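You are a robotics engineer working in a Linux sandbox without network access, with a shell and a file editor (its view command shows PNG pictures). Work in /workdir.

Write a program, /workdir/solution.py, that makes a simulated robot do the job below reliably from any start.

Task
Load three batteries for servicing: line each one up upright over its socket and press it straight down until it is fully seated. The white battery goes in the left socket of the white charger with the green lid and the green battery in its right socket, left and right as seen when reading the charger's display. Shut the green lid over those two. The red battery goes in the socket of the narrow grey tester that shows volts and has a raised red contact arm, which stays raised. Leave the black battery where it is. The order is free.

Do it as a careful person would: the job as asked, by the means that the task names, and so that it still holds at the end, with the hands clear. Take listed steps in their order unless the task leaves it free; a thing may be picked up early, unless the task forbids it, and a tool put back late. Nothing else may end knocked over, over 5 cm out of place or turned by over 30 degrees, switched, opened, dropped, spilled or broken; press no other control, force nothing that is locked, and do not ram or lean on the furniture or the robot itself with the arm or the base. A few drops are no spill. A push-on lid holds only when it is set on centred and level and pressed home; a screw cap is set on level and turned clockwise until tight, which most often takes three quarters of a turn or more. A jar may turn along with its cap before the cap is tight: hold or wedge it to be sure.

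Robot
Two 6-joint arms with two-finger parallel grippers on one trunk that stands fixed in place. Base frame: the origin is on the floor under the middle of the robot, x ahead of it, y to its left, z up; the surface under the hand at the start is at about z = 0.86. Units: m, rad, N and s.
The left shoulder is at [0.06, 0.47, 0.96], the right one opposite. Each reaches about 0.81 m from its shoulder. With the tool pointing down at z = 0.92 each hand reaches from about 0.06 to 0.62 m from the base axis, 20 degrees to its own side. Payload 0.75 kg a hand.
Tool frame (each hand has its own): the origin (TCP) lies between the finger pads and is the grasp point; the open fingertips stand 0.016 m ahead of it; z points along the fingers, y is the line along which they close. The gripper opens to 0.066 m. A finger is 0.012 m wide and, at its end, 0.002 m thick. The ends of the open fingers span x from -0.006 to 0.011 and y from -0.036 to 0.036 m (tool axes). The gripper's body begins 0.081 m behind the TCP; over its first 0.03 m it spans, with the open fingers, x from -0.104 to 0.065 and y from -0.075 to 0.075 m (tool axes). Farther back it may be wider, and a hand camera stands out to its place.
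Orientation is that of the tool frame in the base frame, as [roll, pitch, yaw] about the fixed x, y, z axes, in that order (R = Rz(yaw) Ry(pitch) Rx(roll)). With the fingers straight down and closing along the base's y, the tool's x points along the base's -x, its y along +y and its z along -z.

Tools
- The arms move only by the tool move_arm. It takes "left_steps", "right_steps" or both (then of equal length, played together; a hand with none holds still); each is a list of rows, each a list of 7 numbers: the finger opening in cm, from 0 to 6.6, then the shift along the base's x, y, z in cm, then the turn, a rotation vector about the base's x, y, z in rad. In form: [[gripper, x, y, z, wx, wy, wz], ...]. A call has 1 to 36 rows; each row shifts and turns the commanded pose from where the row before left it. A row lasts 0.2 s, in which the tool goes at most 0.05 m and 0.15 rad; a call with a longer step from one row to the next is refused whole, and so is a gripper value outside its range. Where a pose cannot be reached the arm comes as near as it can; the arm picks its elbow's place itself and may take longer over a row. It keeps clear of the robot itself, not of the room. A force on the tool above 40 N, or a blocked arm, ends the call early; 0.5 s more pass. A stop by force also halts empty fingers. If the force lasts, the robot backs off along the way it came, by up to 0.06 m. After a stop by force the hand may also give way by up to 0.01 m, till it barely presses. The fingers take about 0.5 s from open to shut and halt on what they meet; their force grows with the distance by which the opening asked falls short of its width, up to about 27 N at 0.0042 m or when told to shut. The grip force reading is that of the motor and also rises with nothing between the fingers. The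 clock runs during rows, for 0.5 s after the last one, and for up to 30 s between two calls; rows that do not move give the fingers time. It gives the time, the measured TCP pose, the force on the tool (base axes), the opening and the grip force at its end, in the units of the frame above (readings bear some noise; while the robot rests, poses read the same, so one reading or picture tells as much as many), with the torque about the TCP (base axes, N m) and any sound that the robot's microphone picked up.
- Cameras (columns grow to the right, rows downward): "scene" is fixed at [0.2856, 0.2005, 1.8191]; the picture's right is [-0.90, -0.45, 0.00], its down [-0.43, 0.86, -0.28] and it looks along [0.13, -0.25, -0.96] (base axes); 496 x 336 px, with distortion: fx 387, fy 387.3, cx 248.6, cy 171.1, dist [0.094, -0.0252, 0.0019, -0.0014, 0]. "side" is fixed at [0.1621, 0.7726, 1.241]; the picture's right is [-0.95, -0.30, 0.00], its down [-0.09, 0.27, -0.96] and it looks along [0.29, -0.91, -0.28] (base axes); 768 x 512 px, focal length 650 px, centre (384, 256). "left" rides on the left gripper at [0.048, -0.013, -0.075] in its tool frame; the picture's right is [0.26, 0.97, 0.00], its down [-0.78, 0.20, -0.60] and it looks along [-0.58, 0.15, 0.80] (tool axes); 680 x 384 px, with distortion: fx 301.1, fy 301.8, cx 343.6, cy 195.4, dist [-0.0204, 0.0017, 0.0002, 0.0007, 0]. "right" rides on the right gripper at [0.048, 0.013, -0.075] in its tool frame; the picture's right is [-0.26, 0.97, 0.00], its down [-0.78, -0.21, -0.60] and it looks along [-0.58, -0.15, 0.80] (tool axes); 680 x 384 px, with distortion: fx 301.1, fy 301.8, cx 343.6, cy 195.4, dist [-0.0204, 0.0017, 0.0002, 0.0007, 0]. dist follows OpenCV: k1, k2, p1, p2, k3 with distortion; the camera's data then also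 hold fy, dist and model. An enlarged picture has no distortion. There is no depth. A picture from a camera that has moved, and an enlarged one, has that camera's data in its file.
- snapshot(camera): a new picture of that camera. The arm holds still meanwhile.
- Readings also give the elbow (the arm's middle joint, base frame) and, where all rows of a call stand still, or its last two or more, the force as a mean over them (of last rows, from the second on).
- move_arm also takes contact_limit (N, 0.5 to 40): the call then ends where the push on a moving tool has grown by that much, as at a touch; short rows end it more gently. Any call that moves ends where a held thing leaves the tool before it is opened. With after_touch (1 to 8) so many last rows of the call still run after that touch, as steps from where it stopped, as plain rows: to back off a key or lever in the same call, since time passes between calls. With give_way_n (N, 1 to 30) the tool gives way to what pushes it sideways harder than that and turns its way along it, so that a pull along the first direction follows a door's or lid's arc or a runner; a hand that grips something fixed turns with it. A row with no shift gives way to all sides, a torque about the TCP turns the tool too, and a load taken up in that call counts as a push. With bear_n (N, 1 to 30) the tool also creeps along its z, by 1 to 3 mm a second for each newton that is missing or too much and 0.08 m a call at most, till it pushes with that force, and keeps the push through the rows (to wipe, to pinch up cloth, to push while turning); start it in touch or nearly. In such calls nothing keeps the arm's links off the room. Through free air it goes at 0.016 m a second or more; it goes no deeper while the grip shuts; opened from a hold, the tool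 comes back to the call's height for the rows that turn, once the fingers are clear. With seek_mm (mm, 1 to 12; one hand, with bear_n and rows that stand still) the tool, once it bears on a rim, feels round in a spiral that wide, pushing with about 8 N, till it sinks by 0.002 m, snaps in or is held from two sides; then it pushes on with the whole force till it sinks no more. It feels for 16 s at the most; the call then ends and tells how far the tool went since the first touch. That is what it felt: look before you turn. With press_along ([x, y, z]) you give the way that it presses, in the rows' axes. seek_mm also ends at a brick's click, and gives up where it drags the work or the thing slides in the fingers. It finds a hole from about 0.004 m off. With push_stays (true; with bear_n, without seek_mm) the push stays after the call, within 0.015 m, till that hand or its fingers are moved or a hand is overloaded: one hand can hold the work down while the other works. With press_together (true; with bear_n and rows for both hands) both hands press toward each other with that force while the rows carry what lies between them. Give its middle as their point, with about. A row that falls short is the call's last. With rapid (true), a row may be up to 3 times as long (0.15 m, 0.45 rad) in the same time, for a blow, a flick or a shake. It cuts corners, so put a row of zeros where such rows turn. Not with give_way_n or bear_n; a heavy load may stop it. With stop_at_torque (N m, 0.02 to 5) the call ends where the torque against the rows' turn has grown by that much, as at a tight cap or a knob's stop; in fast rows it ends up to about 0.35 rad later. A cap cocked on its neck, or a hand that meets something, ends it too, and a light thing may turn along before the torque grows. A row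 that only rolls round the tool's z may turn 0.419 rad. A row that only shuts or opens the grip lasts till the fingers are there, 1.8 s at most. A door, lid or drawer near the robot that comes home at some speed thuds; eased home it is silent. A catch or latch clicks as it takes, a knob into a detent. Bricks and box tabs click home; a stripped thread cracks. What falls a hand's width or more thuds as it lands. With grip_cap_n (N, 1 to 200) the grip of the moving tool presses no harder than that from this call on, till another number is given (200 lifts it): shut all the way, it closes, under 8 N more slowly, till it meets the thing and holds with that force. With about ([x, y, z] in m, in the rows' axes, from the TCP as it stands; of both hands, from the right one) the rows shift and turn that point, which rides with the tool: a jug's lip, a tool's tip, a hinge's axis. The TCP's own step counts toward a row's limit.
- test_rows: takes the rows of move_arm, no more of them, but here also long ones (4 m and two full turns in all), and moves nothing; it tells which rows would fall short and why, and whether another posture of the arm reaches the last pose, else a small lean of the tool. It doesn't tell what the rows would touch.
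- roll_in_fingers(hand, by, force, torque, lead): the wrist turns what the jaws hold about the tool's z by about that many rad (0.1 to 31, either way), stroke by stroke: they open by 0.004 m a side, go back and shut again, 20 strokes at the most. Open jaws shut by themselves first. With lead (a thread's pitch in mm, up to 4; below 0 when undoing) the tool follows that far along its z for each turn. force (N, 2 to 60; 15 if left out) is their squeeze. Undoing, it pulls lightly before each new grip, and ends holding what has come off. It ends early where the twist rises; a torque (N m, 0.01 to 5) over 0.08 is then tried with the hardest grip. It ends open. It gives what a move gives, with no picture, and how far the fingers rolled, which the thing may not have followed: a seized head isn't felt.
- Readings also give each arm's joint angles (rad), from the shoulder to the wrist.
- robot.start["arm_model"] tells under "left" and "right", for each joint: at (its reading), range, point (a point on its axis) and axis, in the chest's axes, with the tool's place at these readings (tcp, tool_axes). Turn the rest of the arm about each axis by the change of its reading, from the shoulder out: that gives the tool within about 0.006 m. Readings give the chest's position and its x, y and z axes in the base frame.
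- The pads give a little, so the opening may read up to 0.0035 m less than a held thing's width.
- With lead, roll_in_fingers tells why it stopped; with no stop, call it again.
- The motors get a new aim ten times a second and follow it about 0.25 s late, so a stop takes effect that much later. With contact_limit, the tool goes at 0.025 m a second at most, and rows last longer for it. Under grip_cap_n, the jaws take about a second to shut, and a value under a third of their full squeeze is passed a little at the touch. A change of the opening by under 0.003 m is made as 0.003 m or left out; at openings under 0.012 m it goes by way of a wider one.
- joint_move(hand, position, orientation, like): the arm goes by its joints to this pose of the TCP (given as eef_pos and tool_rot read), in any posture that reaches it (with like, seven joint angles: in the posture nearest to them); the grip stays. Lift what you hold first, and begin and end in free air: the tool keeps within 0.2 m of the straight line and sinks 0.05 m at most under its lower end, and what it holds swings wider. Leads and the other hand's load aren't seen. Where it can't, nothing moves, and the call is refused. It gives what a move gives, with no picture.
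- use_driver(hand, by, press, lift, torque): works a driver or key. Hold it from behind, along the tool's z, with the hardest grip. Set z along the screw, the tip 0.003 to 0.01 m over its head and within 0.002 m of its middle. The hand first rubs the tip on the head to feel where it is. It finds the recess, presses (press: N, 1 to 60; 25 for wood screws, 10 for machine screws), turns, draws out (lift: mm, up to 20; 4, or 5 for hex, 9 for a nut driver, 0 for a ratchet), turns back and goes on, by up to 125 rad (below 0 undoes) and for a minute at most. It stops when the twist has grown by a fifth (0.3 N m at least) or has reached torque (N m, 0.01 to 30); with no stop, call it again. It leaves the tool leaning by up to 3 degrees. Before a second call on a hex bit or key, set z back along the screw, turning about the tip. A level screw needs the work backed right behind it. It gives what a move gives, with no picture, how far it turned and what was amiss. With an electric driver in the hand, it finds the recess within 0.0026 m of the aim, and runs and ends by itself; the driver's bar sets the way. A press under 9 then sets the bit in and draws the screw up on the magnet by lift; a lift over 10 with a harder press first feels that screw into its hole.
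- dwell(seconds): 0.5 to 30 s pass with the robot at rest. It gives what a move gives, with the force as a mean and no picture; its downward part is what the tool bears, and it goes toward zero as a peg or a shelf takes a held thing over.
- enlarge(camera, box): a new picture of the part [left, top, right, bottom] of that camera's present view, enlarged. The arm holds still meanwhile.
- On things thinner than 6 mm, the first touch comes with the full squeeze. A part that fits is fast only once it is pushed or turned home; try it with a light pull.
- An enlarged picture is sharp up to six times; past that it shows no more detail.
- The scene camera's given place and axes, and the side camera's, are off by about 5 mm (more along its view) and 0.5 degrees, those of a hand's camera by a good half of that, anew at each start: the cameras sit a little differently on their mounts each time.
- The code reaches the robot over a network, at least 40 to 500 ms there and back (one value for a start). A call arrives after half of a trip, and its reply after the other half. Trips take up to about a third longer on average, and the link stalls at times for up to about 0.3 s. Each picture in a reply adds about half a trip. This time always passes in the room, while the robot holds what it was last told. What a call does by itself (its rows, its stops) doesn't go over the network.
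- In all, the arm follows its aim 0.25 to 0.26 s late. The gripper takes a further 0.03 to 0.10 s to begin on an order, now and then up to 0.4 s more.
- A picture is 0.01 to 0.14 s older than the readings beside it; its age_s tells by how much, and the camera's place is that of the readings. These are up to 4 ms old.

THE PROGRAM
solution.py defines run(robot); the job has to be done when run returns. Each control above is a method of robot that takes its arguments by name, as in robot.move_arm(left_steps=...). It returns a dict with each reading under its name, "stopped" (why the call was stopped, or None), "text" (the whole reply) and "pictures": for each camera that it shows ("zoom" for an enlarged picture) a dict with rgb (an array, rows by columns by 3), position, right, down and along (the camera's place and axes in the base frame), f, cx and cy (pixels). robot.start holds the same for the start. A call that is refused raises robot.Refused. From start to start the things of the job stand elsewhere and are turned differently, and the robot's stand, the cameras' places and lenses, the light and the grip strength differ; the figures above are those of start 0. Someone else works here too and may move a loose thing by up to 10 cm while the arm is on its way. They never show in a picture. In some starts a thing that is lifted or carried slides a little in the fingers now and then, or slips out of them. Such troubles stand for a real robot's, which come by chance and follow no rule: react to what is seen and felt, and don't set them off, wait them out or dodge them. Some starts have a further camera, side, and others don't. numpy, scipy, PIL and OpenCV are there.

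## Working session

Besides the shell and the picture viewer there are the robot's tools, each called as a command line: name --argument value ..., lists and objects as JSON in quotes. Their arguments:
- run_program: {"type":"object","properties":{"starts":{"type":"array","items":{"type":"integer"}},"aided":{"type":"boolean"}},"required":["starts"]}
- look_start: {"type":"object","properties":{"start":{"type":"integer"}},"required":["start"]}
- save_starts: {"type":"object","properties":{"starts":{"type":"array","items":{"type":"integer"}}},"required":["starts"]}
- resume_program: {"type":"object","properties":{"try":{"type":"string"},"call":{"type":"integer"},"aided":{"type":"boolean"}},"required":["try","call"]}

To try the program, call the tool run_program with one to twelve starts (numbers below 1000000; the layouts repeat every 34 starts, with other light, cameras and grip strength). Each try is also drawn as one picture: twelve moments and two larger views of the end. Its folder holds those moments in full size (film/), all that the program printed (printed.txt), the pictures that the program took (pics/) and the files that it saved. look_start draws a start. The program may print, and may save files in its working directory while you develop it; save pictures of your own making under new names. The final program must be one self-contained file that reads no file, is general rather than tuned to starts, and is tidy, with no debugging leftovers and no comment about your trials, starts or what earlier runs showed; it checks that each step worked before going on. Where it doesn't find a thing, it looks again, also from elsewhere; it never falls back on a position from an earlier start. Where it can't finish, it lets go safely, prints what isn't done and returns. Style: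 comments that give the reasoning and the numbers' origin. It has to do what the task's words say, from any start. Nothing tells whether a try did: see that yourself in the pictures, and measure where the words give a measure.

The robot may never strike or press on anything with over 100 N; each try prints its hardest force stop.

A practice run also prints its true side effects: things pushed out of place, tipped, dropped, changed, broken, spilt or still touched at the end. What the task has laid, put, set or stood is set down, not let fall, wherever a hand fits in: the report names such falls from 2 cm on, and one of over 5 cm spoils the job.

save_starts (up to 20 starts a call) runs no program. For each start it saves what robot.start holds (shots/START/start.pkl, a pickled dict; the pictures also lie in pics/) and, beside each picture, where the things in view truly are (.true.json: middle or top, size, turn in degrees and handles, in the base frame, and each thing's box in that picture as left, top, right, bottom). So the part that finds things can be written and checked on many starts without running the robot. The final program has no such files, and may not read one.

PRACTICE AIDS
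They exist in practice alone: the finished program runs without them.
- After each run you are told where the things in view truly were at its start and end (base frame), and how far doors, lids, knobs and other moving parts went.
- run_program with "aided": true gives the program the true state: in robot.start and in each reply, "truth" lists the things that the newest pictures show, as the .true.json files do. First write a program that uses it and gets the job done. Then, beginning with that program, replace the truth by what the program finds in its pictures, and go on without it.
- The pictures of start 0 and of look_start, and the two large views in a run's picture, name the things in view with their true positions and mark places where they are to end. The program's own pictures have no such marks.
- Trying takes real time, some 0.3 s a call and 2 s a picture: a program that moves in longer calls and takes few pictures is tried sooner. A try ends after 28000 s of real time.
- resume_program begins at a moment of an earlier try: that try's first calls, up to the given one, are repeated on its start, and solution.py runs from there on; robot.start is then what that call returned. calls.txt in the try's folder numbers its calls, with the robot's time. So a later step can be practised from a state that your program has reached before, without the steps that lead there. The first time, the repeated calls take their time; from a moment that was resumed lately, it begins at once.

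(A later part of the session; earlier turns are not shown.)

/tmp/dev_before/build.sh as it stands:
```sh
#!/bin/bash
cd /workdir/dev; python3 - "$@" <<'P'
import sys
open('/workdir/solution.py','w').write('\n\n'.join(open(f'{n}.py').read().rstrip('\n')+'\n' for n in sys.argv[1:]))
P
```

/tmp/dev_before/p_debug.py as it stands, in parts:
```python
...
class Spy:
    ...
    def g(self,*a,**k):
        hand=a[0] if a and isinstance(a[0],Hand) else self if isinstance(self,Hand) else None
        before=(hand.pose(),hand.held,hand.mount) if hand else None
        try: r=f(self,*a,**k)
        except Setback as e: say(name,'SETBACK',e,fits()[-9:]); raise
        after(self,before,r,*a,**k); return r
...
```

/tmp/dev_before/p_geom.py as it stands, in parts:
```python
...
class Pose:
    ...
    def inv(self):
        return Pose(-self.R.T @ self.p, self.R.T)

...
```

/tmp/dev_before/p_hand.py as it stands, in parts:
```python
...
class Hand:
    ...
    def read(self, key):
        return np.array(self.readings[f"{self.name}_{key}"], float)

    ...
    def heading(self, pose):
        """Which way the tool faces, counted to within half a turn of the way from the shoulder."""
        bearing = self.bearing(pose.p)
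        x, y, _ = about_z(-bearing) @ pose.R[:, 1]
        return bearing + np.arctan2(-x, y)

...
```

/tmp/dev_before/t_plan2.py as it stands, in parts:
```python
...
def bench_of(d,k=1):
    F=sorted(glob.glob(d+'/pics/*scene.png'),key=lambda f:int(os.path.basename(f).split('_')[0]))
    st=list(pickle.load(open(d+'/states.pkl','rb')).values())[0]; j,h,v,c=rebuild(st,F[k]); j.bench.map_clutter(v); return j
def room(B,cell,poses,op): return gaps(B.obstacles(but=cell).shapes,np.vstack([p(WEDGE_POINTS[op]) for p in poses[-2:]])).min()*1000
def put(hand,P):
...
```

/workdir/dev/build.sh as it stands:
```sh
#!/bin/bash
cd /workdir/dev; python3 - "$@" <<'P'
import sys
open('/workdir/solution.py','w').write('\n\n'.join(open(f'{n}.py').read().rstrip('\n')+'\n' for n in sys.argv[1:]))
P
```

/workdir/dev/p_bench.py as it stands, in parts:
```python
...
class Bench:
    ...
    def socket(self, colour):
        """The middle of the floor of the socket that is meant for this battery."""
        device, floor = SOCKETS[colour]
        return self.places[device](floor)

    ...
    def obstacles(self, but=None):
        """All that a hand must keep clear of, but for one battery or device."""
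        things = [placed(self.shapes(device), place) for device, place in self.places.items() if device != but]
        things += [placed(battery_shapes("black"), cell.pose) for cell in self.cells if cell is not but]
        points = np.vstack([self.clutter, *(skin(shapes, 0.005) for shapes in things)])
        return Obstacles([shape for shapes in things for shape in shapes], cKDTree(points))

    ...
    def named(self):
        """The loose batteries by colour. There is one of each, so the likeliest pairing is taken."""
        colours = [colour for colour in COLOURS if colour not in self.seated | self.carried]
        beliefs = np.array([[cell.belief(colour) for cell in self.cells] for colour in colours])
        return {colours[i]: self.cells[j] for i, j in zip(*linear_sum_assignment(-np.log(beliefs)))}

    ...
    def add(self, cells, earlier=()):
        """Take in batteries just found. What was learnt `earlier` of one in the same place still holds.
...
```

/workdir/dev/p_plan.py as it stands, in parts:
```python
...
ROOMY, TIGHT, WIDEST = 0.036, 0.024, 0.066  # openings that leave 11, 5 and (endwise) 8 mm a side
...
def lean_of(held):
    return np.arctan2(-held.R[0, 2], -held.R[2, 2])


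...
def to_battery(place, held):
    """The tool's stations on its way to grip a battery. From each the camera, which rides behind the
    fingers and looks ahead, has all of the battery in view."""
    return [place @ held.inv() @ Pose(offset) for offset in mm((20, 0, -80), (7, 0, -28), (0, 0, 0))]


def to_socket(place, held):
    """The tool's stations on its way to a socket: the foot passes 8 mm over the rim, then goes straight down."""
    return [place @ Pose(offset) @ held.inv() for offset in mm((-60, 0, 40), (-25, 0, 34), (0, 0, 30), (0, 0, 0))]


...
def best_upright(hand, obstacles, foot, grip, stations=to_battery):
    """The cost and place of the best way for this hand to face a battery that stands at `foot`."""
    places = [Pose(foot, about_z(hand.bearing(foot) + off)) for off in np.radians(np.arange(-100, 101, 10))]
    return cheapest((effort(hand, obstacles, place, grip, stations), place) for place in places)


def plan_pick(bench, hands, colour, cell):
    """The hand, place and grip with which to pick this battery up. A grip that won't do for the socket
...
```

```bash
cd /workdir/dev && sed -i 's/p(WEDGE_POINTS\[op\])/p(finger_points(op))/' t_plan2.py && cat > t_plan3.py <<'E'
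import sys; sys.argv=['','none']
exec(open('/workdir/dev/t_plan2.py').read())
import re
from multiprocessing import Pool
def one(d):
    j=bench_of(d); B=j.bench; o=[]; old=re.findall(r'plan (\w+) (\w+) lean (\S+) heading (\S+)',open(d+'/log.txt').read()); old={c:f'{h[0]}{l}/{hd}' for c,h,l,hd in old[::-1]}
    for col in ('white','green','red'):
        t=time.time(); cell=B.named()[col]; hand,place,g=plan_pick(B,j.hands,col,cell); tt=time.time()-t
        c,pl=best_upright(hand,B.obstacles(but=cell),B.socket(col),g,to_socket)
        new=f"{hand.name[0]}{np.degrees(lean_of(g.held)):.0f}/{np.degrees(hand.heading(place@g.held.inv())):.0f}"
        o.append(f"{old.get(col)}>{new} c{c:.0f} room {room(B,cell,to_battery(place,g.held),ROOMY):.0f},{room(B,cell,to_socket(pl,g.held),ROOMY):.0f}")
        B.cells.remove(cell); B.seated.add(col)
    return d[-8:]+' '+' | '.join(o)+f' {tt:.1f}s'
with Pool(2) as p: print('\n'.join(p.map(one,sorted(glob.glob('/workdir/runs/01[59]*')))))
E
time python3 t_plan3.py
```

```text
start109 r45/70>r45/70 c3 room 27,11 | r45/-70>r45/-70 c2 room 65,11 | l15/-25>l15/-25 c3 room 27,10 5.4s
start214 r45/-23>r45/-23 c3 room 14,10 | r35/-64>r35/-64 c2 room 71,11 | l15/-26>l15/-26 c3 room 50,10 4.0s
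start320 r35/69>r35/69 c3 room 21,11 | r25/137>r25/107 c2 room 19,11 | l15/-25>l15/-25 c3 room 45,10 4.1s
_start39 l45/-9>l45/-9 c2 room 23,11 | r40/63>r40/63 c3 room 14,10 | l15/-46>l15/-46 c3 room 24,11 4.9s
start425 r35/42>r35/42 c2 room 31,11 | r25/136>r25/116 c2 room 21,11 | l15/-24>l15/-24 c3 room 71,10 4.5s
start531 r40/-3>r40/-3 c2 room 23,11 | r25/3>r30/3 c2 room 18,11 | l15/-18>l15/-18 c3 room 69,10 4.1s
start638 r30/50>r30/50 c2 room 19,11 | r20/49>r20/49 c2 room 18,11 | l25/21>l25/21 c3 room 80,10 4.4s
start742 r45/18>r45/18 c3 room 29,11 | r35/27>r35/27 c3 room 34,11 | l20/-15>l20/-15 c3 room 135,10 3.7s
start851 l45/-30>l45/-30 c2 room 32,11 | r45/17>r45/17 c2 room 68,10 | l15/-7>l15/-7 c3 room 83,11 3.8s
start961 r45/27>r45/27 c3 room 22,11 | r35/22>r35/22 c2 room 21,11 | l20/55>l20/55 c3 room 100,10 3.9s
art23675 r35/31>r35/31 c2 room 27,11 | r30/-80>r25/-80 c2 room 74,11 | l35/-71>l35/-71 c2 room 20,10 4.0s
rt282762 r40/75>r40/75 c3 room 22,10 | r35/-26>r30/-26 c2 room 42,11 | l15/5>l15/5 c3 room 84,10 3.5s
rt462991 r40/7>r40/7 c2 room 21,11 | r30/-56>r30/-46 c2 room 64,11 | l35/-24>l35/-24 c2 room 75,10 3.1s
rt508757 r25/42>r30/41 c2 room 30,11 | r15/22>r20/22 c2 room 39,11 | l30/40>l30/40 c2 room 86,11 4.1s
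art54454 r45/25>r45/25 c4 room 30,10 | r35/-41>r35/-41 c2 room 55,11 | l15/-21>l15/-21 c3 room 38,11 5.1s
rt621910 l45/-72>l45/-72 c2 room 36,11 | r40/52>r40/52 c3 room 12,10 | l15/-45>l15/-45 c3 room 19,11 4.0s
rt661844 l45/-8>l45/-8 c2 room 18,11 | r45/-54>r45/-54 c2 room 54,11 | l15/-14>l15/-14 c3 room 52,11 4.2s
rt793970 r35/43>r35/43 c2 room 30,11 | r25/26>r25/26 c2 room 28,11 | l25/42>l25/42 c3 room 86,10 4.2s
rt796870 r40/38>r40/38 c3 room 25,10 | r35/0>r30/-0 c2 room 37,11 | l15/-23>l15/-23 c3 room 31,10 4.7s
rt965857 r45/-13>r45/-13 c3 room 21,10 | r35/28>r30/38 c3 room 27,11 | l20/43>l20/43 c3 room 85,10 3.5s
real	2m29.475s
user	4m32.880s
sys	0m2.393s
```

```bash
cd /workdir; ls; ls dev; cat dev/mk.sh; cat dev/inj.sh; wc -l dev/p_*.py
```

```text
dev
lay.py
lay2.py
pics
runs
shots
solution.py
start0
an1.py
an2.py
bak1
base0.py
batfit.py
build.sh
cc.py
ed.py
fing.py
fing2.py
fing3.py
fitdims.py
genfit.py
good_012.py
good_014.py
good_015.py
good_019.py
inj.sh
j1.py
j2.py
jj.py
kin.py
lg.sh
ll.py
load.py
lying.py
mk.sh
mont.py
p_bench.py
p_debug.py
p_find.py
p_geom.py
p_hand.py
p_head.py
p_job.py
p_plan.py
p_shapes.py
p_things.py
p_view.py
rep.py
sum.py
sv.sh
t2.py
t3.py
t4.py
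t_bench.py
t_find.py
t_ly.py
t_plan.py
t_plan2.py
t_plan3.py
t_seat.py
t_seat2.py
t_seat3.py
t_sock.py
t_vote.py
tl.py
tools.py
x1.py
x2.py
x3.py
x4.py
x5.py
#!/bin/bash
/workdir/dev/build.sh p_head p_geom p_shapes p_view p_things p_hand p_find p_bench p_plan p_job "$@"; python3 -c "import ast;ast.parse(open('/workdir/solution.py').read())"; python3 -m pyflakes /workdir/solution.py 2>/dev/null | head
#!/bin/bash
# inj.sh 'python dict': build with debug and that injection
/workdir/dev/mk.sh p_debug; sed -i "s/^INJECT={}/INJECT=$1/" /workdir/solution.py
  165 dev/p_bench.py
  126 dev/p_debug.py
  144 dev/p_find.py
   49 dev/p_geom.py
  201 dev/p_hand.py
   22 dev/p_head.py
  295 dev/p_job.py
  183 dev/p_plan.py
  108 dev/p_shapes.py
   84 dev/p_things.py
  226 dev/p_view.py
 1603 total
```

```bash
cd /workdir; dev/mk.sh; wc solution.py; awk 'length>120' solution.py | wc -l; sed -n 1,520p solution.py
```

```text
 1495 10150 81137 solution.py
0
"""Load the white and green batteries into the charger and the red one into the tester, then shut the lid.

A socket leaves a battery 2 mm a side, while the hands' readings are off by up to 2 cm. So everything is
found by fitting the outlines of simple solids to the edges in a picture. The scene camera tells where
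things are and checks each step; a hand's own camera then tells where that hand is relative to them, again
and again as it comes nearer. Touch tells when a battery is down.

The job goes in rounds: survey the bench, then do one step. Whatever goes wrong ends only its round, so
that a battery that has been moved, or has slipped and fallen over, is simply found and fetched anew.
"""
import collections
import copy
import functools
import itertools

import cv2
import numpy as np
from scipy.linalg import block_diag
from scipy.ndimage import gaussian_filter1d
from scipy.optimize import linear_sum_assignment
from scipy.spatial import ConvexHull, cKDTree
from scipy.spatial.transform import Rotation


# ----------------------------------------------------------------------------------------------
# Geometry
# ----------------------------------------------------------------------------------------------
UP = np.array([0.0, 0.0, 1.0])


def unit(v):
    v = np.asarray(v, float)
    return v / np.maximum(np.linalg.norm(v, axis=-1, keepdims=True), 1e-12)


def turn(vector):
    return Rotation.from_rotvec(vector).as_matrix()


def turn_of(matrix):
    return Rotation.from_matrix(matrix).as_rotvec()


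def about_y(a):
    return np.array([[np.cos(a), 0, np.sin(a)], [0, 1, 0], [-np.sin(a), 0, np.cos(a)]])


def about_z(a):
    return np.array([[np.cos(a), -np.sin(a), 0], [np.sin(a), np.cos(a), 0], [0, 0, 1]])


class Pose:
    """A rigid placement: pose(x) = R x + p."""

    def __init__(self, p=(0, 0, 0), R=np.eye(3)):
        self.p, self.R = np.array(p, float), np.array(R, float)

    def __call__(self, points):
        return np.asarray(points, float) @ self.R.T + self.p

    def __matmul__(self, other):
        return Pose(self(other.p), self.R @ other.R)

    def inv(self):
        return Pose(-self.R.T @ self.p, self.R.T)

    def shifted(self, d):
        return Pose(self.p + d, self.R)

    def nudged(self, step, pivot):
        """Shifted by step[:3] and turned by the rotation vector step[3:] about the point pivot."""
        R = turn(step[3:])
        return Pose(pivot + R @ (self.p - pivot) + step[:3], R @ self.R)


# ----------------------------------------------------------------------------------------------
# Shapes: each can be hit by rays, and gives its outline as seen from a point
# ----------------------------------------------------------------------------------------------
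def spaced(a, b, step):
    n = max(1, int(np.linalg.norm(b - a) / step))
    return a + np.outer((np.arange(n) + 0.5) / n, b - a)


class Hull:
    """A convex solid, given by its corners, with its edges rounded by `bevel`."""

    def __init__(self, corners, colour, bevel=0.0, weight=1.0, pose=None):
        self.colour, self.bevel, self.weight, self.pose = colour, bevel, weight, pose or Pose()
        corners = np.array(corners, float)
        hull = ConvexHull(corners)
        self.corners, planes = corners, hull.equations
        self.hull = corners + bevel * np.sign(corners - corners.mean(0))  # corners that enclose it
        self.edges = [(corners[np.intersect1d(hull.simplices[i], hull.simplices[j])], planes[[i, j]])
                      for i, near in enumerate(hull.neighbors) for j in near
                      if j > i and planes[i, :3] @ planes[j, :3] < 0.999]
        self.planes = np.unique(planes.round(7), axis=0) - [0, 0, 0, bevel]
        if bevel:
            # A chamfer along each edge stands for its rounding when rays are cast.
            normals = unit([faces[:, :3].sum(0) for _, faces in self.edges])
            offsets = -(corners @ normals.T).max(0) - bevel
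            self.planes = np.vstack([self.planes, np.c_[normals, offsets]])

    def placed(self, pose):
        twin = copy.copy(self)
        twin.pose = pose @ self.pose
        return twin

    def middle(self):
        return self.pose(self.corners.mean(0))

    def gap(self, points):
        """How far the points lie outside the solid, at least (below zero: inside)."""
        return (self.pose.inv()(points) @ self.planes[:, :3].T + self.planes[:, 3]).max(-1)

    def hit(self, eye, rays):
        """Distance along each ray to the solid (inf for a miss)."""
        height = self.planes[:, :3] @ self.pose.inv()(eye) + self.planes[:, 3]
        slope = rays @ self.pose.R @ self.planes[:, :3].T
        t = -height / np.where(slope == 0, 1e-12, slope)
        enter, leave = np.where(slope < 0, t, 0).max(1), np.where(slope < 0, np.inf, t).min(1)
        return np.where(enter < leave, enter, np.inf)

    def outline(self, eye, step):
        """Points of the silhouette, and the outward normal at each."""
        eye, points, normals = self.pose.inv()(eye), [], []
        for (a, b), faces in self.edges:
            facing = faces[:, :3] @ eye + faces[:, 3] - self.bevel
            if facing[0] * facing[1] < 0:
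                n = unit(np.cross(b - a, eye - a))
                n *= np.sign(n @ (a - self.corners.mean(0)))
                line = spaced(a, b, step) + self.bevel * n
                points.append(line)
                normals.append(np.tile(n, (len(line), 1)))
        return self.pose(np.vstack(points)), np.vstack(normals) @ self.pose.R.T


def box(xs, ys, zs, colour, bevel=0.0, weight=1.0, pose=None):
    spans = [(low + bevel, high - bevel) for low, high in (xs, ys, zs)]
    return Hull(list(itertools.product(*spans)), colour, bevel, weight, pose)


class Rod(Hull):
    """A round solid along z."""

    def __init__(self, radius, zs, colour, weight=1.0, pose=None):
        self.radius, self.zs = radius, zs
        self.colour, self.weight, self.pose = colour, weight, pose or Pose()
        self.corners = np.outer(zs, UP)
        a = np.arange(24) * np.pi / 12
        self.hull = np.vstack([np.c_[radius * np.cos(a), radius * np.sin(a), 0 * a + z] for z in zs])
        self.planes = np.vstack([np.c_[np.cos(a), np.sin(a), 0 * a, 0 * a - radius],
                                 [[0, 0, -1, zs[0]], [0, 0, 1, -zs[1]]]])

    def outline(self, eye, step):
        eye, r = self.pose.inv()(eye), self.radius
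        toward, half = np.arctan2(eye[1], eye[0]), np.arccos(min(1.0, r / np.hypot(*eye[:2])))
        points, normals = [], []
        for a in (toward - half, toward + half):
            n = np.array([np.cos(a), np.sin(a), 0])
            points.append(spaced(r * n + self.zs[0] * UP, r * n + self.zs[1] * UP, step))
            normals.append(np.tile(n, (len(points[-1]), 1)))
        # Of an end that faces the eye the far arc is silhouette, of one that doesn't the near arc.
        for z, out in zip(self.zs, (-1, 1)):
            faces = (eye[2] - z) * out > 0
            middle, span = (toward + np.pi, np.pi - half) if faces else (toward, half)
            count = max(3, int(2 * span * r / step))
            a = middle + span * ((np.arange(count) + 0.5) / count * 2 - 1)
            rim = np.c_[r * np.cos(a), r * np.sin(a), 0 * a + z]
            n = unit(np.cross(np.c_[-np.sin(a), np.cos(a), 0 * a], eye - rim))
            points.append(rim)
            normals.append(n * np.sign(((rim - np.mean(self.zs) * UP) * n).sum(1))[:, None])
        return self.pose(np.vstack(points)), np.vstack(normals) @ self.pose.R.T


def cast(shapes, eye, rays):
    """For each ray the distance to the first shape it meets, and that shape's index (-1: none)."""
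    depths = np.array([s.hit(eye, rays) for s in shapes])
    nearest = depths.min(0)
    return nearest, np.where(np.isfinite(nearest), depths.argmin(0), -1)


def gaps(shapes, points):
    return np.min([shape.gap(points) for shape in shapes], axis=0)


# ----------------------------------------------------------------------------------------------
# Pictures
# ----------------------------------------------------------------------------------------------
def tones(rgb, wood):
    """Red, and the excess of green and of blue over it, all relative to the bench's colour. Shadows on
    the bench change only the first, while white and steel show in the last, bright or shaded."""
    relative = (np.asarray(rgb, np.float32) / np.asarray(wood, np.float32))
    return relative - relative[..., :1] * np.float32([0, 1, 1])


class View:
    """A picture without its lens distortion, and the camera's pose as given with it."""

    def __init__(self, picture):
        rgb = np.ascontiguousarray(picture["rgb"]).astype(np.float32)
        self.f = np.array([picture["f"], picture.get("fy", picture["f"])], float)
        self.centre = np.array([picture["cx"], picture["cy"]]) - 0.5  # pixel middles lie at +0.5
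        self.size = np.array(rgb.shape[1::-1])
        self.valid = np.ones(rgb.shape[:2], bool)
        if picture.get("dist") is not None:
            K = np.array([[self.f[0], 0, self.centre[0]], [0, self.f[1], self.centre[1]], [0, 0, 1]])
            maps = cv2.initUndistortRectifyMap(K, np.array(picture["dist"], float), None, K,
                                               tuple(int(n) for n in self.size), cv2.CV_32FC1)
            rgb = cv2.remap(rgb, *maps, cv2.INTER_CUBIC, borderMode=cv2.BORDER_REPLICATE)
            self.valid = np.all([(m >= 0) & (m <= n - 1) for m, n in zip(maps, self.size)], axis=0)
        self.rgb = np.clip(rgb, 0, 255)
        u, _, vt = np.linalg.svd(np.array([picture["right"], picture["down"], picture["along"]]).T)
        self.given = Pose(picture["position"], u @ vt)
        self._slopes = {}
        # Light and colour cast differ from camera to camera, so colours are judged against the bench's.
        # Wood is redder than it is green, and greener than it is blue: WOOD has 0.25 and 0.44 here.
        warmth = np.log((self.rgb[..., :2] + 5) / (self.rgb[..., 1:] + 5))
        woody = np.all((warmth > [0.08, 0.2]) & (warmth < [0.45, 0.65]), axis=2) & (self.rgb[..., 0] > 70)
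        self.wood = np.median(self.rgb[woody], axis=0) if woody.mean() > 0.02 else np.array(WOOD, float)
        self.tones = tones(self.rgb, self.wood)
        r, g, b = np.moveaxis(cv2.GaussianBlur(self.tones, (0, 0), 0.7), -1, 0)
        # The limits lie a third of the way or less from the bench's tones to a sleeve's, since blur mixes
        # the bench into anything so thin; black is what is darker than the bench's deepest shadows.
        red, green = (g < -0.2 * r) & (r > 0.25), (g > 0.15 * r + 0.04) & (g > b + 0.1 * r)
        black = (r < 0.42) & ~red & ~green
        white = (b > 0.2 * r) & ~black & ~red & ~green
        self.labels = np.select([white, green, red, black], range(4), BARE)  # indices into COLOURS

    def pixels(self, local):
        """Where points in the camera's frame show."""
        return local[..., :2] / np.maximum(local[..., 2:], 1e-4) * self.f + self.centre

    def rays(self, pixels):
        flat = (np.asarray(pixels, float) - self.centre) / self.f
        return unit(np.concatenate([flat, np.ones_like(flat[..., :1])], axis=-1))

    def shows(self, pixels, margin=3):
        inside = np.all((pixels >= margin) & (pixels <= self.size - 1 - margin), axis=-1)
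        at = np.clip(pixels, 0, self.size - 1).astype(int)
        return inside & self.valid[at[..., 1], at[..., 0]]

    def at(self, image, local):
        """The values of an image of this size where points in the camera's frame show."""
        column, row = np.moveaxis(np.rint(np.clip(self.pixels(local), 0, self.size - 1)).astype(int), -1, 0)
        return image[row, column]

    def cover(self, shapes):
        """Which pixels show one of these shapes (in the camera's frame)."""
        mask = np.zeros(self.labels.shape, np.uint8)
        for shape in shapes:
            corners = shape.pose(shape.hull)
            corners[:, 2] = corners[:, 2].clip(0.005)
            cv2.fillConvexPoly(mask, cv2.convexHull(np.rint(self.pixels(corners)).astype(np.int32)), 1)
        return mask > 0

    def slopes(self, blur):
        """Colour gradients (x then y, three channels each) of the picture blurred by so many pixels.

        They are relative to the local brightness and saturate at about a 25 % step, so that an edge
        counts alike in any light and a strong edge cannot outvote several fair ones.
        """
        if blur not in self._slopes:
            smooth = cv2.GaussianBlur(self.tones, (0, 0), blur)
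            g = np.dstack([cv2.Sobel(smooth, -1, 1, 0), cv2.Sobel(smooth, -1, 0, 1)]) * (2.5 * blur / 8)
            knee = 0.25 * (cv2.GaussianBlur(smooth[..., 0], (0, 0), 2 * blur) + 0.3)
            self._slopes[blur] = g / np.sqrt((g * g).sum(2) + knee * knee)[..., None]
        return self._slopes[blur]


def sample(image, pixels):
    """Bilinear values of the image at pixels (any leading shape); zero outside it."""
    flat = pixels.reshape(-1, 2).astype(np.float32)
    grid = np.zeros((-(-len(flat) // 1000) * 1000, 2), np.float32)  # remap takes no long rows
    grid[:len(flat)] = flat
    values = cv2.remap(image, grid.reshape(-1, 1000, 2), None, cv2.INTER_LINEAR)
    return values.reshape(len(grid), -1)[:len(flat)].reshape(*pixels.shape[:-1], -1)


class Edges:
    """The visible outline points of some shapes (in the camera's frame), with the colour step expected
    across each. `others` may hide them or lie behind them; where nothing does, the bench shows. Beside
    a shape whose colour is None any step will do."""

    def __init__(self, view, shapes, others=(), spacing=5.0):
        eye, everything = np.zeros(3), [*shapes, *others]
        parts = [(i, *s.outline(eye, spacing * np.linalg.norm(s.middle()) / view.f[0]))
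                 for i, s in enumerate(shapes) if s.weight and s.middle()[2] > 0.015]
        parts = parts or [(0, np.zeros((0, 3)), np.zeros((0, 3)))]
        owner = np.concatenate([np.full(len(p), i) for i, p, _ in parts])
        points, outward = (np.vstack([part[k] for part in parts]) for k in (1, 2))
        pixels = view.pixels(points)
        normals = unit(outward[:, :2] / view.f)
        keep = (points[:, 2] > 0.015) & view.shows(pixels)
        owner, points, pixels, normals = owner[keep], points[keep], pixels[keep], normals[keep]
        # An outline point shows if its own shape lies just inside it and nothing nearer just outside.
        _, inner = cast(everything, eye, view.rays(pixels - 1.2 * normals))
        depth, outer = cast(everything, eye, view.rays(pixels + 1.2 * normals))
        colours = tones([s.colour or [np.nan] * 3 for s in everything] + [WOOD], WOOD)
        step = colours[outer] - colours[owner]
        contrast = np.linalg.norm(step, axis=1) / (np.linalg.norm(colours[outer] + colours[owner], axis=1) + 0.5)
        step, contrast = np.nan_to_num(step), np.nan_to_num(contrast, nan=1.0)
        keep = (inner == owner) & (depth > np.linalg.norm(points, axis=1) - 0.0025) & (contrast > 0.08)
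        self.owner, self.points, self.pixels, self.normals = owner[keep], points[keep], pixels[keep], normals[keep]
        self.step = unit(step[keep])
        self.weight = np.array([s.weight for s in shapes])[self.owner] * np.minimum(1, contrast[keep] / 0.2)

    def __len__(self):
        return len(self.points)

    def expected_part(self, slopes):
        """How much of the colour slopes across the outline (..., point, colour) is as expected."""
        return np.where(self.step.any(1), (slopes * self.step).sum(-1), np.linalg.norm(slopes, axis=-1))

    def agreement(self, view, blur, pixels):
        """How well the picture's gradients at these pixels match the outline, point by point (1 at best)."""
        at = np.rint(np.clip(pixels, 0, view.size - 1)).astype(int)
        seen = view.slopes(blur)[at[..., 1], at[..., 0]]
        across = seen[..., :3] * self.normals[:, :1] + seen[..., 3:] * self.normals[:, 1:]
        return self.expected_part(across) * np.all(np.abs(at - pixels) < 1, axis=-1)

    def offsets(self, view, reach):
        """How far along its normal the picture's edge lies from each point, and how clear it is (0 to 1)."""
        t = np.arange(-reach - 3, reach + 3.01, 0.5)
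        line = self.pixels[:, None] + t[:, None] * self.normals[:, None]
        side = self.normals[:, None, ::-1] * [1, -1]
        colour = sum(sample(view.tones, line + k * side) for k in range(-2, 3)) / 5
        slope = gaussian_filter1d(colour, 2.0, axis=1, order=1, mode="nearest") * 2
        along = self.expected_part(slope.swapaxes(0, 1)).T
        strength = along.clip(0) * (along / (np.linalg.norm(slope, axis=2) + 1e-6)) ** 2
        peak = (strength[:, 1:-1] >= strength[:, :-2]) & (strength[:, 1:-1] > strength[:, 2:])
        knee = 0.025 * (gaussian_filter1d(colour[..., 0], 4.0, axis=1, mode="nearest") + 0.5)
        clear = (strength ** 2 / (strength ** 2 + knee ** 2))[:, 1:-1] * peak * (np.abs(t[1:-1]) <= reach)
        clear *= view.shows(line[:, 1:-1], 2)
        best = (clear * np.exp(-0.5 * (t[1:-1] / reach) ** 2)).argmax(1)
        rows = np.arange(len(self))
        a, b, c = (along[rows, best + k] for k in range(3))
        fine = np.clip(0.5 * (a - c) / np.minimum(a - 2 * b + c, -1e-6), -1, 1)
        return t[best + 1] + 0.5 * fine, clear[rows, best]

    def jacobian(self, view, pivot):
        """Pixels along the normal for a shift, and a turn about pivot, of the shapes (camera axes)."""
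        m = self.normals * view.f
        g = np.c_[m, -(m * self.points[:, :2]).sum(1) / self.points[:, 2]] / self.points[:, 2:]
        return np.hstack([g, np.cross(self.points - pivot, g)])


Fit = collections.namedtuple("Fit", "pose share count")


def refine(view, shapes, pose, prior, sigma, others=(), reaches=(8, 5, 3, 2, 2), pivot=(0, 0, 0), swell=0.3):
    """Fit the pose (in the camera's frame) of a set of shapes to the picture's edges.

    sigma: how far the pose may lie from `prior`, as three shifts and three turns in the shapes' own
    axes about their point `pivot`. swell: by how many pixels the whole outline may look too wide or
    too narrow. Gives the pose, the share of the outline found within 1.5 pixels of it, and the number
    of outline points. Chance edges (grain, print, shadows) make up a share of about a third, and the
    thing itself one of 0.6 to 0.95; the limits at which fits are accepted lie between these.
    """
    share, count = 0.0, 0
    for reach in reaches:
        edges = Edges(view, placed(shapes, pose), others)
        count = len(edges)
        if count < 8:
            return Fit(pose, 0.0, count)
        gap, clear = edges.offsets(view, reach)
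        axes, centre = block_diag(prior.R, prior.R), pose(pivot)
        J = np.c_[edges.jacobian(view, centre) @ axes, np.ones(count)]
        off = np.r_[np.r_[centre - prior(pivot), turn_of(pose.R @ prior.R.T)] @ axes, 0]
        stiff, step = 1 / np.square([*sigma, swell]), np.zeros(7)
        # Neighbouring points share their errors, so each counts as being good to a pixel only.
        for scale in np.array([1.0, 0.6, 0.4, 0.3, 0.3]) * reach:
            w = edges.weight * clear / (1 + ((gap - J @ step) / scale) ** 2) ** 2
            step = np.linalg.solve(J.T @ (w[:, None] * J) + np.diag(stiff), J.T @ (w * gap) - stiff * off)
        pose = pose.nudged(axes @ step[:6], centre)
        share = np.average(clear * (np.abs(gap - J @ step) < 1.5), weights=edges.weight)
    return Fit(pose, share, count)


def sweep(view, shapes, poses, shifts, others=()):
    """Try each pose with each shift (all in the camera's frame; the shifts form a regular grid).
    Gives the best shifted pose for each, the one whose outline agrees most with the picture first."""
    found = []
    for pose in poses:
        pitch = np.linalg.norm(shifts[1] - shifts[0]) * view.f[0] / np.linalg.norm(pose.p)
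        blur = float(np.clip(np.round(0.7 * pitch), 1, 5))
        edges = Edges(view, placed(shapes, pose), others, spacing=2 + 2 * blur)
        if len(edges) >= 6:
            scores = edges.agreement(view, blur, view.pixels(edges.points + shifts[:, None])) @ edges.weight
            found.append((scores.max() / np.sqrt(edges.weight.sum()), pose.shifted(shifts[scores.argmax()])))
    return [pose for _, pose in sorted(found, key=lambda pair: -pair[0])]


def grid(radii, step):
    """Points on a regular grid that reaches so far from the origin along x, y and z."""
    counts = np.rint(np.divide(radii, step)).astype(int)
    return step * np.array(list(itertools.product(*(range(-n, n + 1) for n in counts))))


def track(view, shapes, guesses, shifts, sigma, others=(), pivot=(0, 0, 0), swell=0.3):
    """Fit shapes that are expected at the first guess, but may be near any guess moved by any shift."""
    expected = guesses[0]
    fits = [refine(view, shapes, pose, expected, sigma, others, pivot=pivot, swell=swell)
            for pose in [expected, *sweep(view, shapes, guesses, shifts, others)[:3]]]
    return max(fits, key=lambda fit: fit.share * np.sqrt(fit.count))


def skin(shapes, step):
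    """Points about `step` apart on the surface of these shapes."""
    corners = np.vstack([shape.pose(shape.hull) for shape in shapes])
    points = (corners.min(0) + corners.max(0)) / 2 + grid(np.ptp(corners, axis=0) / 2 + step, step)
    return points[np.abs(gaps(shapes, points)) <= step / 2]


# ----------------------------------------------------------------------------------------------
# The things of the job. Sizes are measured on enlarged pictures; colours are as they show when
# the bench shows as WOOD.
# ----------------------------------------------------------------------------------------------
BENCH = 0.86  # the height of the bench, as the task gives it
WOOD, DARK, STEEL = (175, 135, 85), (38, 34, 31), (165, 158, 150)
SLEEVES = {"white": (190, 178, 162), "green": (52, 100, 42), "red": (150, 35, 25), "black": (35, 31, 27)}
COLOURS, BARE = list(SLEEVES), 4  # what a pixel may show: one of these colours, or else bare bench
CELL_RADIUS, CELL_LENGTH = 0.007, 0.050
FLOOR, RIM = 0.022, 0.044  # a socket's floor and rim over the bench; its 18 mm leave 2 mm a side
HINGE, LID_OPEN = np.array([0.062, 0.0, 0.076]), np.radians(100)

# A device's x runs from its display to its hinge, so whoever reads the display has +y on the left.
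SOCKETS = {"white": ("charger", np.array([0.02, 0.03, FLOOR])),
           "green": ("charger", np.array([0.02, -0.03, FLOOR])),
           "red": ("tester", np.array([0.02, 0.0, FLOOR]))}


def mm(*values):
    return np.array(values, float) / 1000


def battery_shapes(colour, shaded=False, lying=False):
    """Body, label, cap and top; z rises from the foot. The cap mirrors the bench or, lying, the ceiling.
    In the hand's shadow the cap and a white sleeve may be lighter or darker than what is behind them."""
    sleeve = None if shaded and colour == "white" else SLEEVES[colour]
    cap, top = (None, None) if shaded else (None if lying else WOOD, STEEL)
    return [Rod(0.0068, mm(0.4, 36.2), sleeve), Rod(0.00725, mm(3, 33), sleeve),
            Rod(0.00675, mm(36.2, 47.3), cap), Rod(0.0065, mm(47.3, 47.7), top, weight=0.5)]


def socket_shape(colour):
    return box(mm(-12.9, 12.9), mm(-12.9, 12.9), (0, RIM - FLOOR), DARK, 0.0008, pose=Pose(SOCKETS[colour][1]))


def lid_shapes(angle):
    hinge = Pose(HINGE, about_y(angle) @ about_z(np.pi))
    return [box(mm(0.7, 62.2), mm(-49.6, 49.6), mm(-3.1, 4.3), SLEEVES["green"], 0.002, 0.5, hinge),
            box(mm(62, 78.3), mm(-24.8, 24.8), mm(-1.9, 3.4), DARK, 0.0015, 0.5, hinge)]


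def charger_shapes():
    """Sockets, case, plinth (its shadow blurs its outline), hinge wall and display."""
    return [socket_shape("white"), socket_shape("green"),
            box(mm(-65, 65), mm(-65, 65), mm(5.6, 22), (195, 182, 168), 0.0048),
            box(mm(-65, 65), mm(-65, 65), mm(2, 9.8), DARK, 0.001, 0.3),
            box(mm(51.5, 64), mm(-49.3, 49.3), mm(20, 73.2), (170, 160, 150), 0.002),
            box(mm(-53.3, -30), mm(-32.4, 51.2), mm(21.9, 22.4), (8, 14, 6))]


def tester_shapes():
    """Socket, case, plinth, post, display, contact arm and test button."""
    hinge = Pose(mm(62, 0, 79), about_y(LID_OPEN) @ about_z(np.pi))
    return [socket_shape("red"), box(mm(-70, 70), mm(-42.4, 42.4), mm(5.6, 22), (118, 108, 102), 0.0024),
            box(mm(-70, 70), mm(-43, 43), mm(2, 9.8), DARK, 0.001, 0.3),
            box(mm(56.1, 67.9), mm(-11.8, 11.8), mm(22, 75.7), DARK, 0.0015),
            box(mm(-60.8, -34.9), mm(-20.2, 42.3), mm(21.9, 22.4), (160, 160, 130)),
            box(mm(-3.7, 66.9), mm(-9.8, 9.8), mm(-2.5, 2.8), SLEEVES["red"], 0.0015, 0.5, hinge),
            Rod(0.0087, mm(22, 27.5), SLEEVES["red"], pose=Pose(mm(-18, -28, 0)))]


def finger_shapes(gap):
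    """Each finger's wedge, knuckle and root in the tool's frame, for that reading of the gap."""
    shapes = []
    for side in (1, -1):
        def across(*span):
            return sorted(side * (gap / 2 + mm(*span)))
        wedge = [*itertools.product(mm(-2.9, 7.4), across(1, 2.8), [0.020]),
                 *itertools.product(mm(-20.5, 17.5), across(5.7, 24.9), [-0.030])]
        shapes += [Hull(wedge, DARK),
                   Rod(0.0099, across(6, 27.4), DARK, 0.0, Pose(mm(17.7, 0, -48.8), turn([-np.pi / 2, 0, 0]))),
                   box(mm(-21, 20), across(6, 25), mm(-81, -29), DARK, weight=0.0)]
    return shapes


def wrist_shapes():
    """Camera, finger rail, the block opposite the camera, and wrist, in the tool's frame."""
    spans = [((30, 66), (-28, 28), (-100, -66)), ((-35, 35), (-75, 75), (-115, -81)),
             ((-112, -30), (-22, 22), (-140, -90)), ((-40, 40), (-40, 40), (-240, -110))]
    return [box(*(mm(*span) for span in block), DARK) for block in spans]


def placed(shapes, pose):
    return [shape.placed(pose) for shape in shapes]


# ----------------------------------------------------------------------------------------------
# Arms
# ----------------------------------------------------------------------------------------------
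UPPER_ARM, FOREARM, WRIST_TO_TCP = 0.3059, 0.300, 0.200  # from the arm model's joint points


class Setback(Exception):
    """A step did not work out; the hands retire and the bench is surveyed anew."""


def tool_axes(heading, tilt):
    """The tool's orientation with level jaws, leaning by `tilt` from straight down toward `heading`."""
    return about_z(heading) @ about_y(-tilt) @ np.diag([-1.0, 1.0, -1.0])


def forearm_axes(wrist):
    """The forearm's axes (z along it) with the wrist there, counted from the shoulder, and the elbow up."""
    span = np.linalg.norm(wrist)
    droop = np.arccos(np.clip((span ** 2 + FOREARM ** 2 - UPPER_ARM ** 2) / (2 * span * FOREARM), -1, 1))
    return about_z(np.arctan2(wrist[1], wrist[0])) @ about_y(np.arccos(wrist[2] / span) + droop)
```

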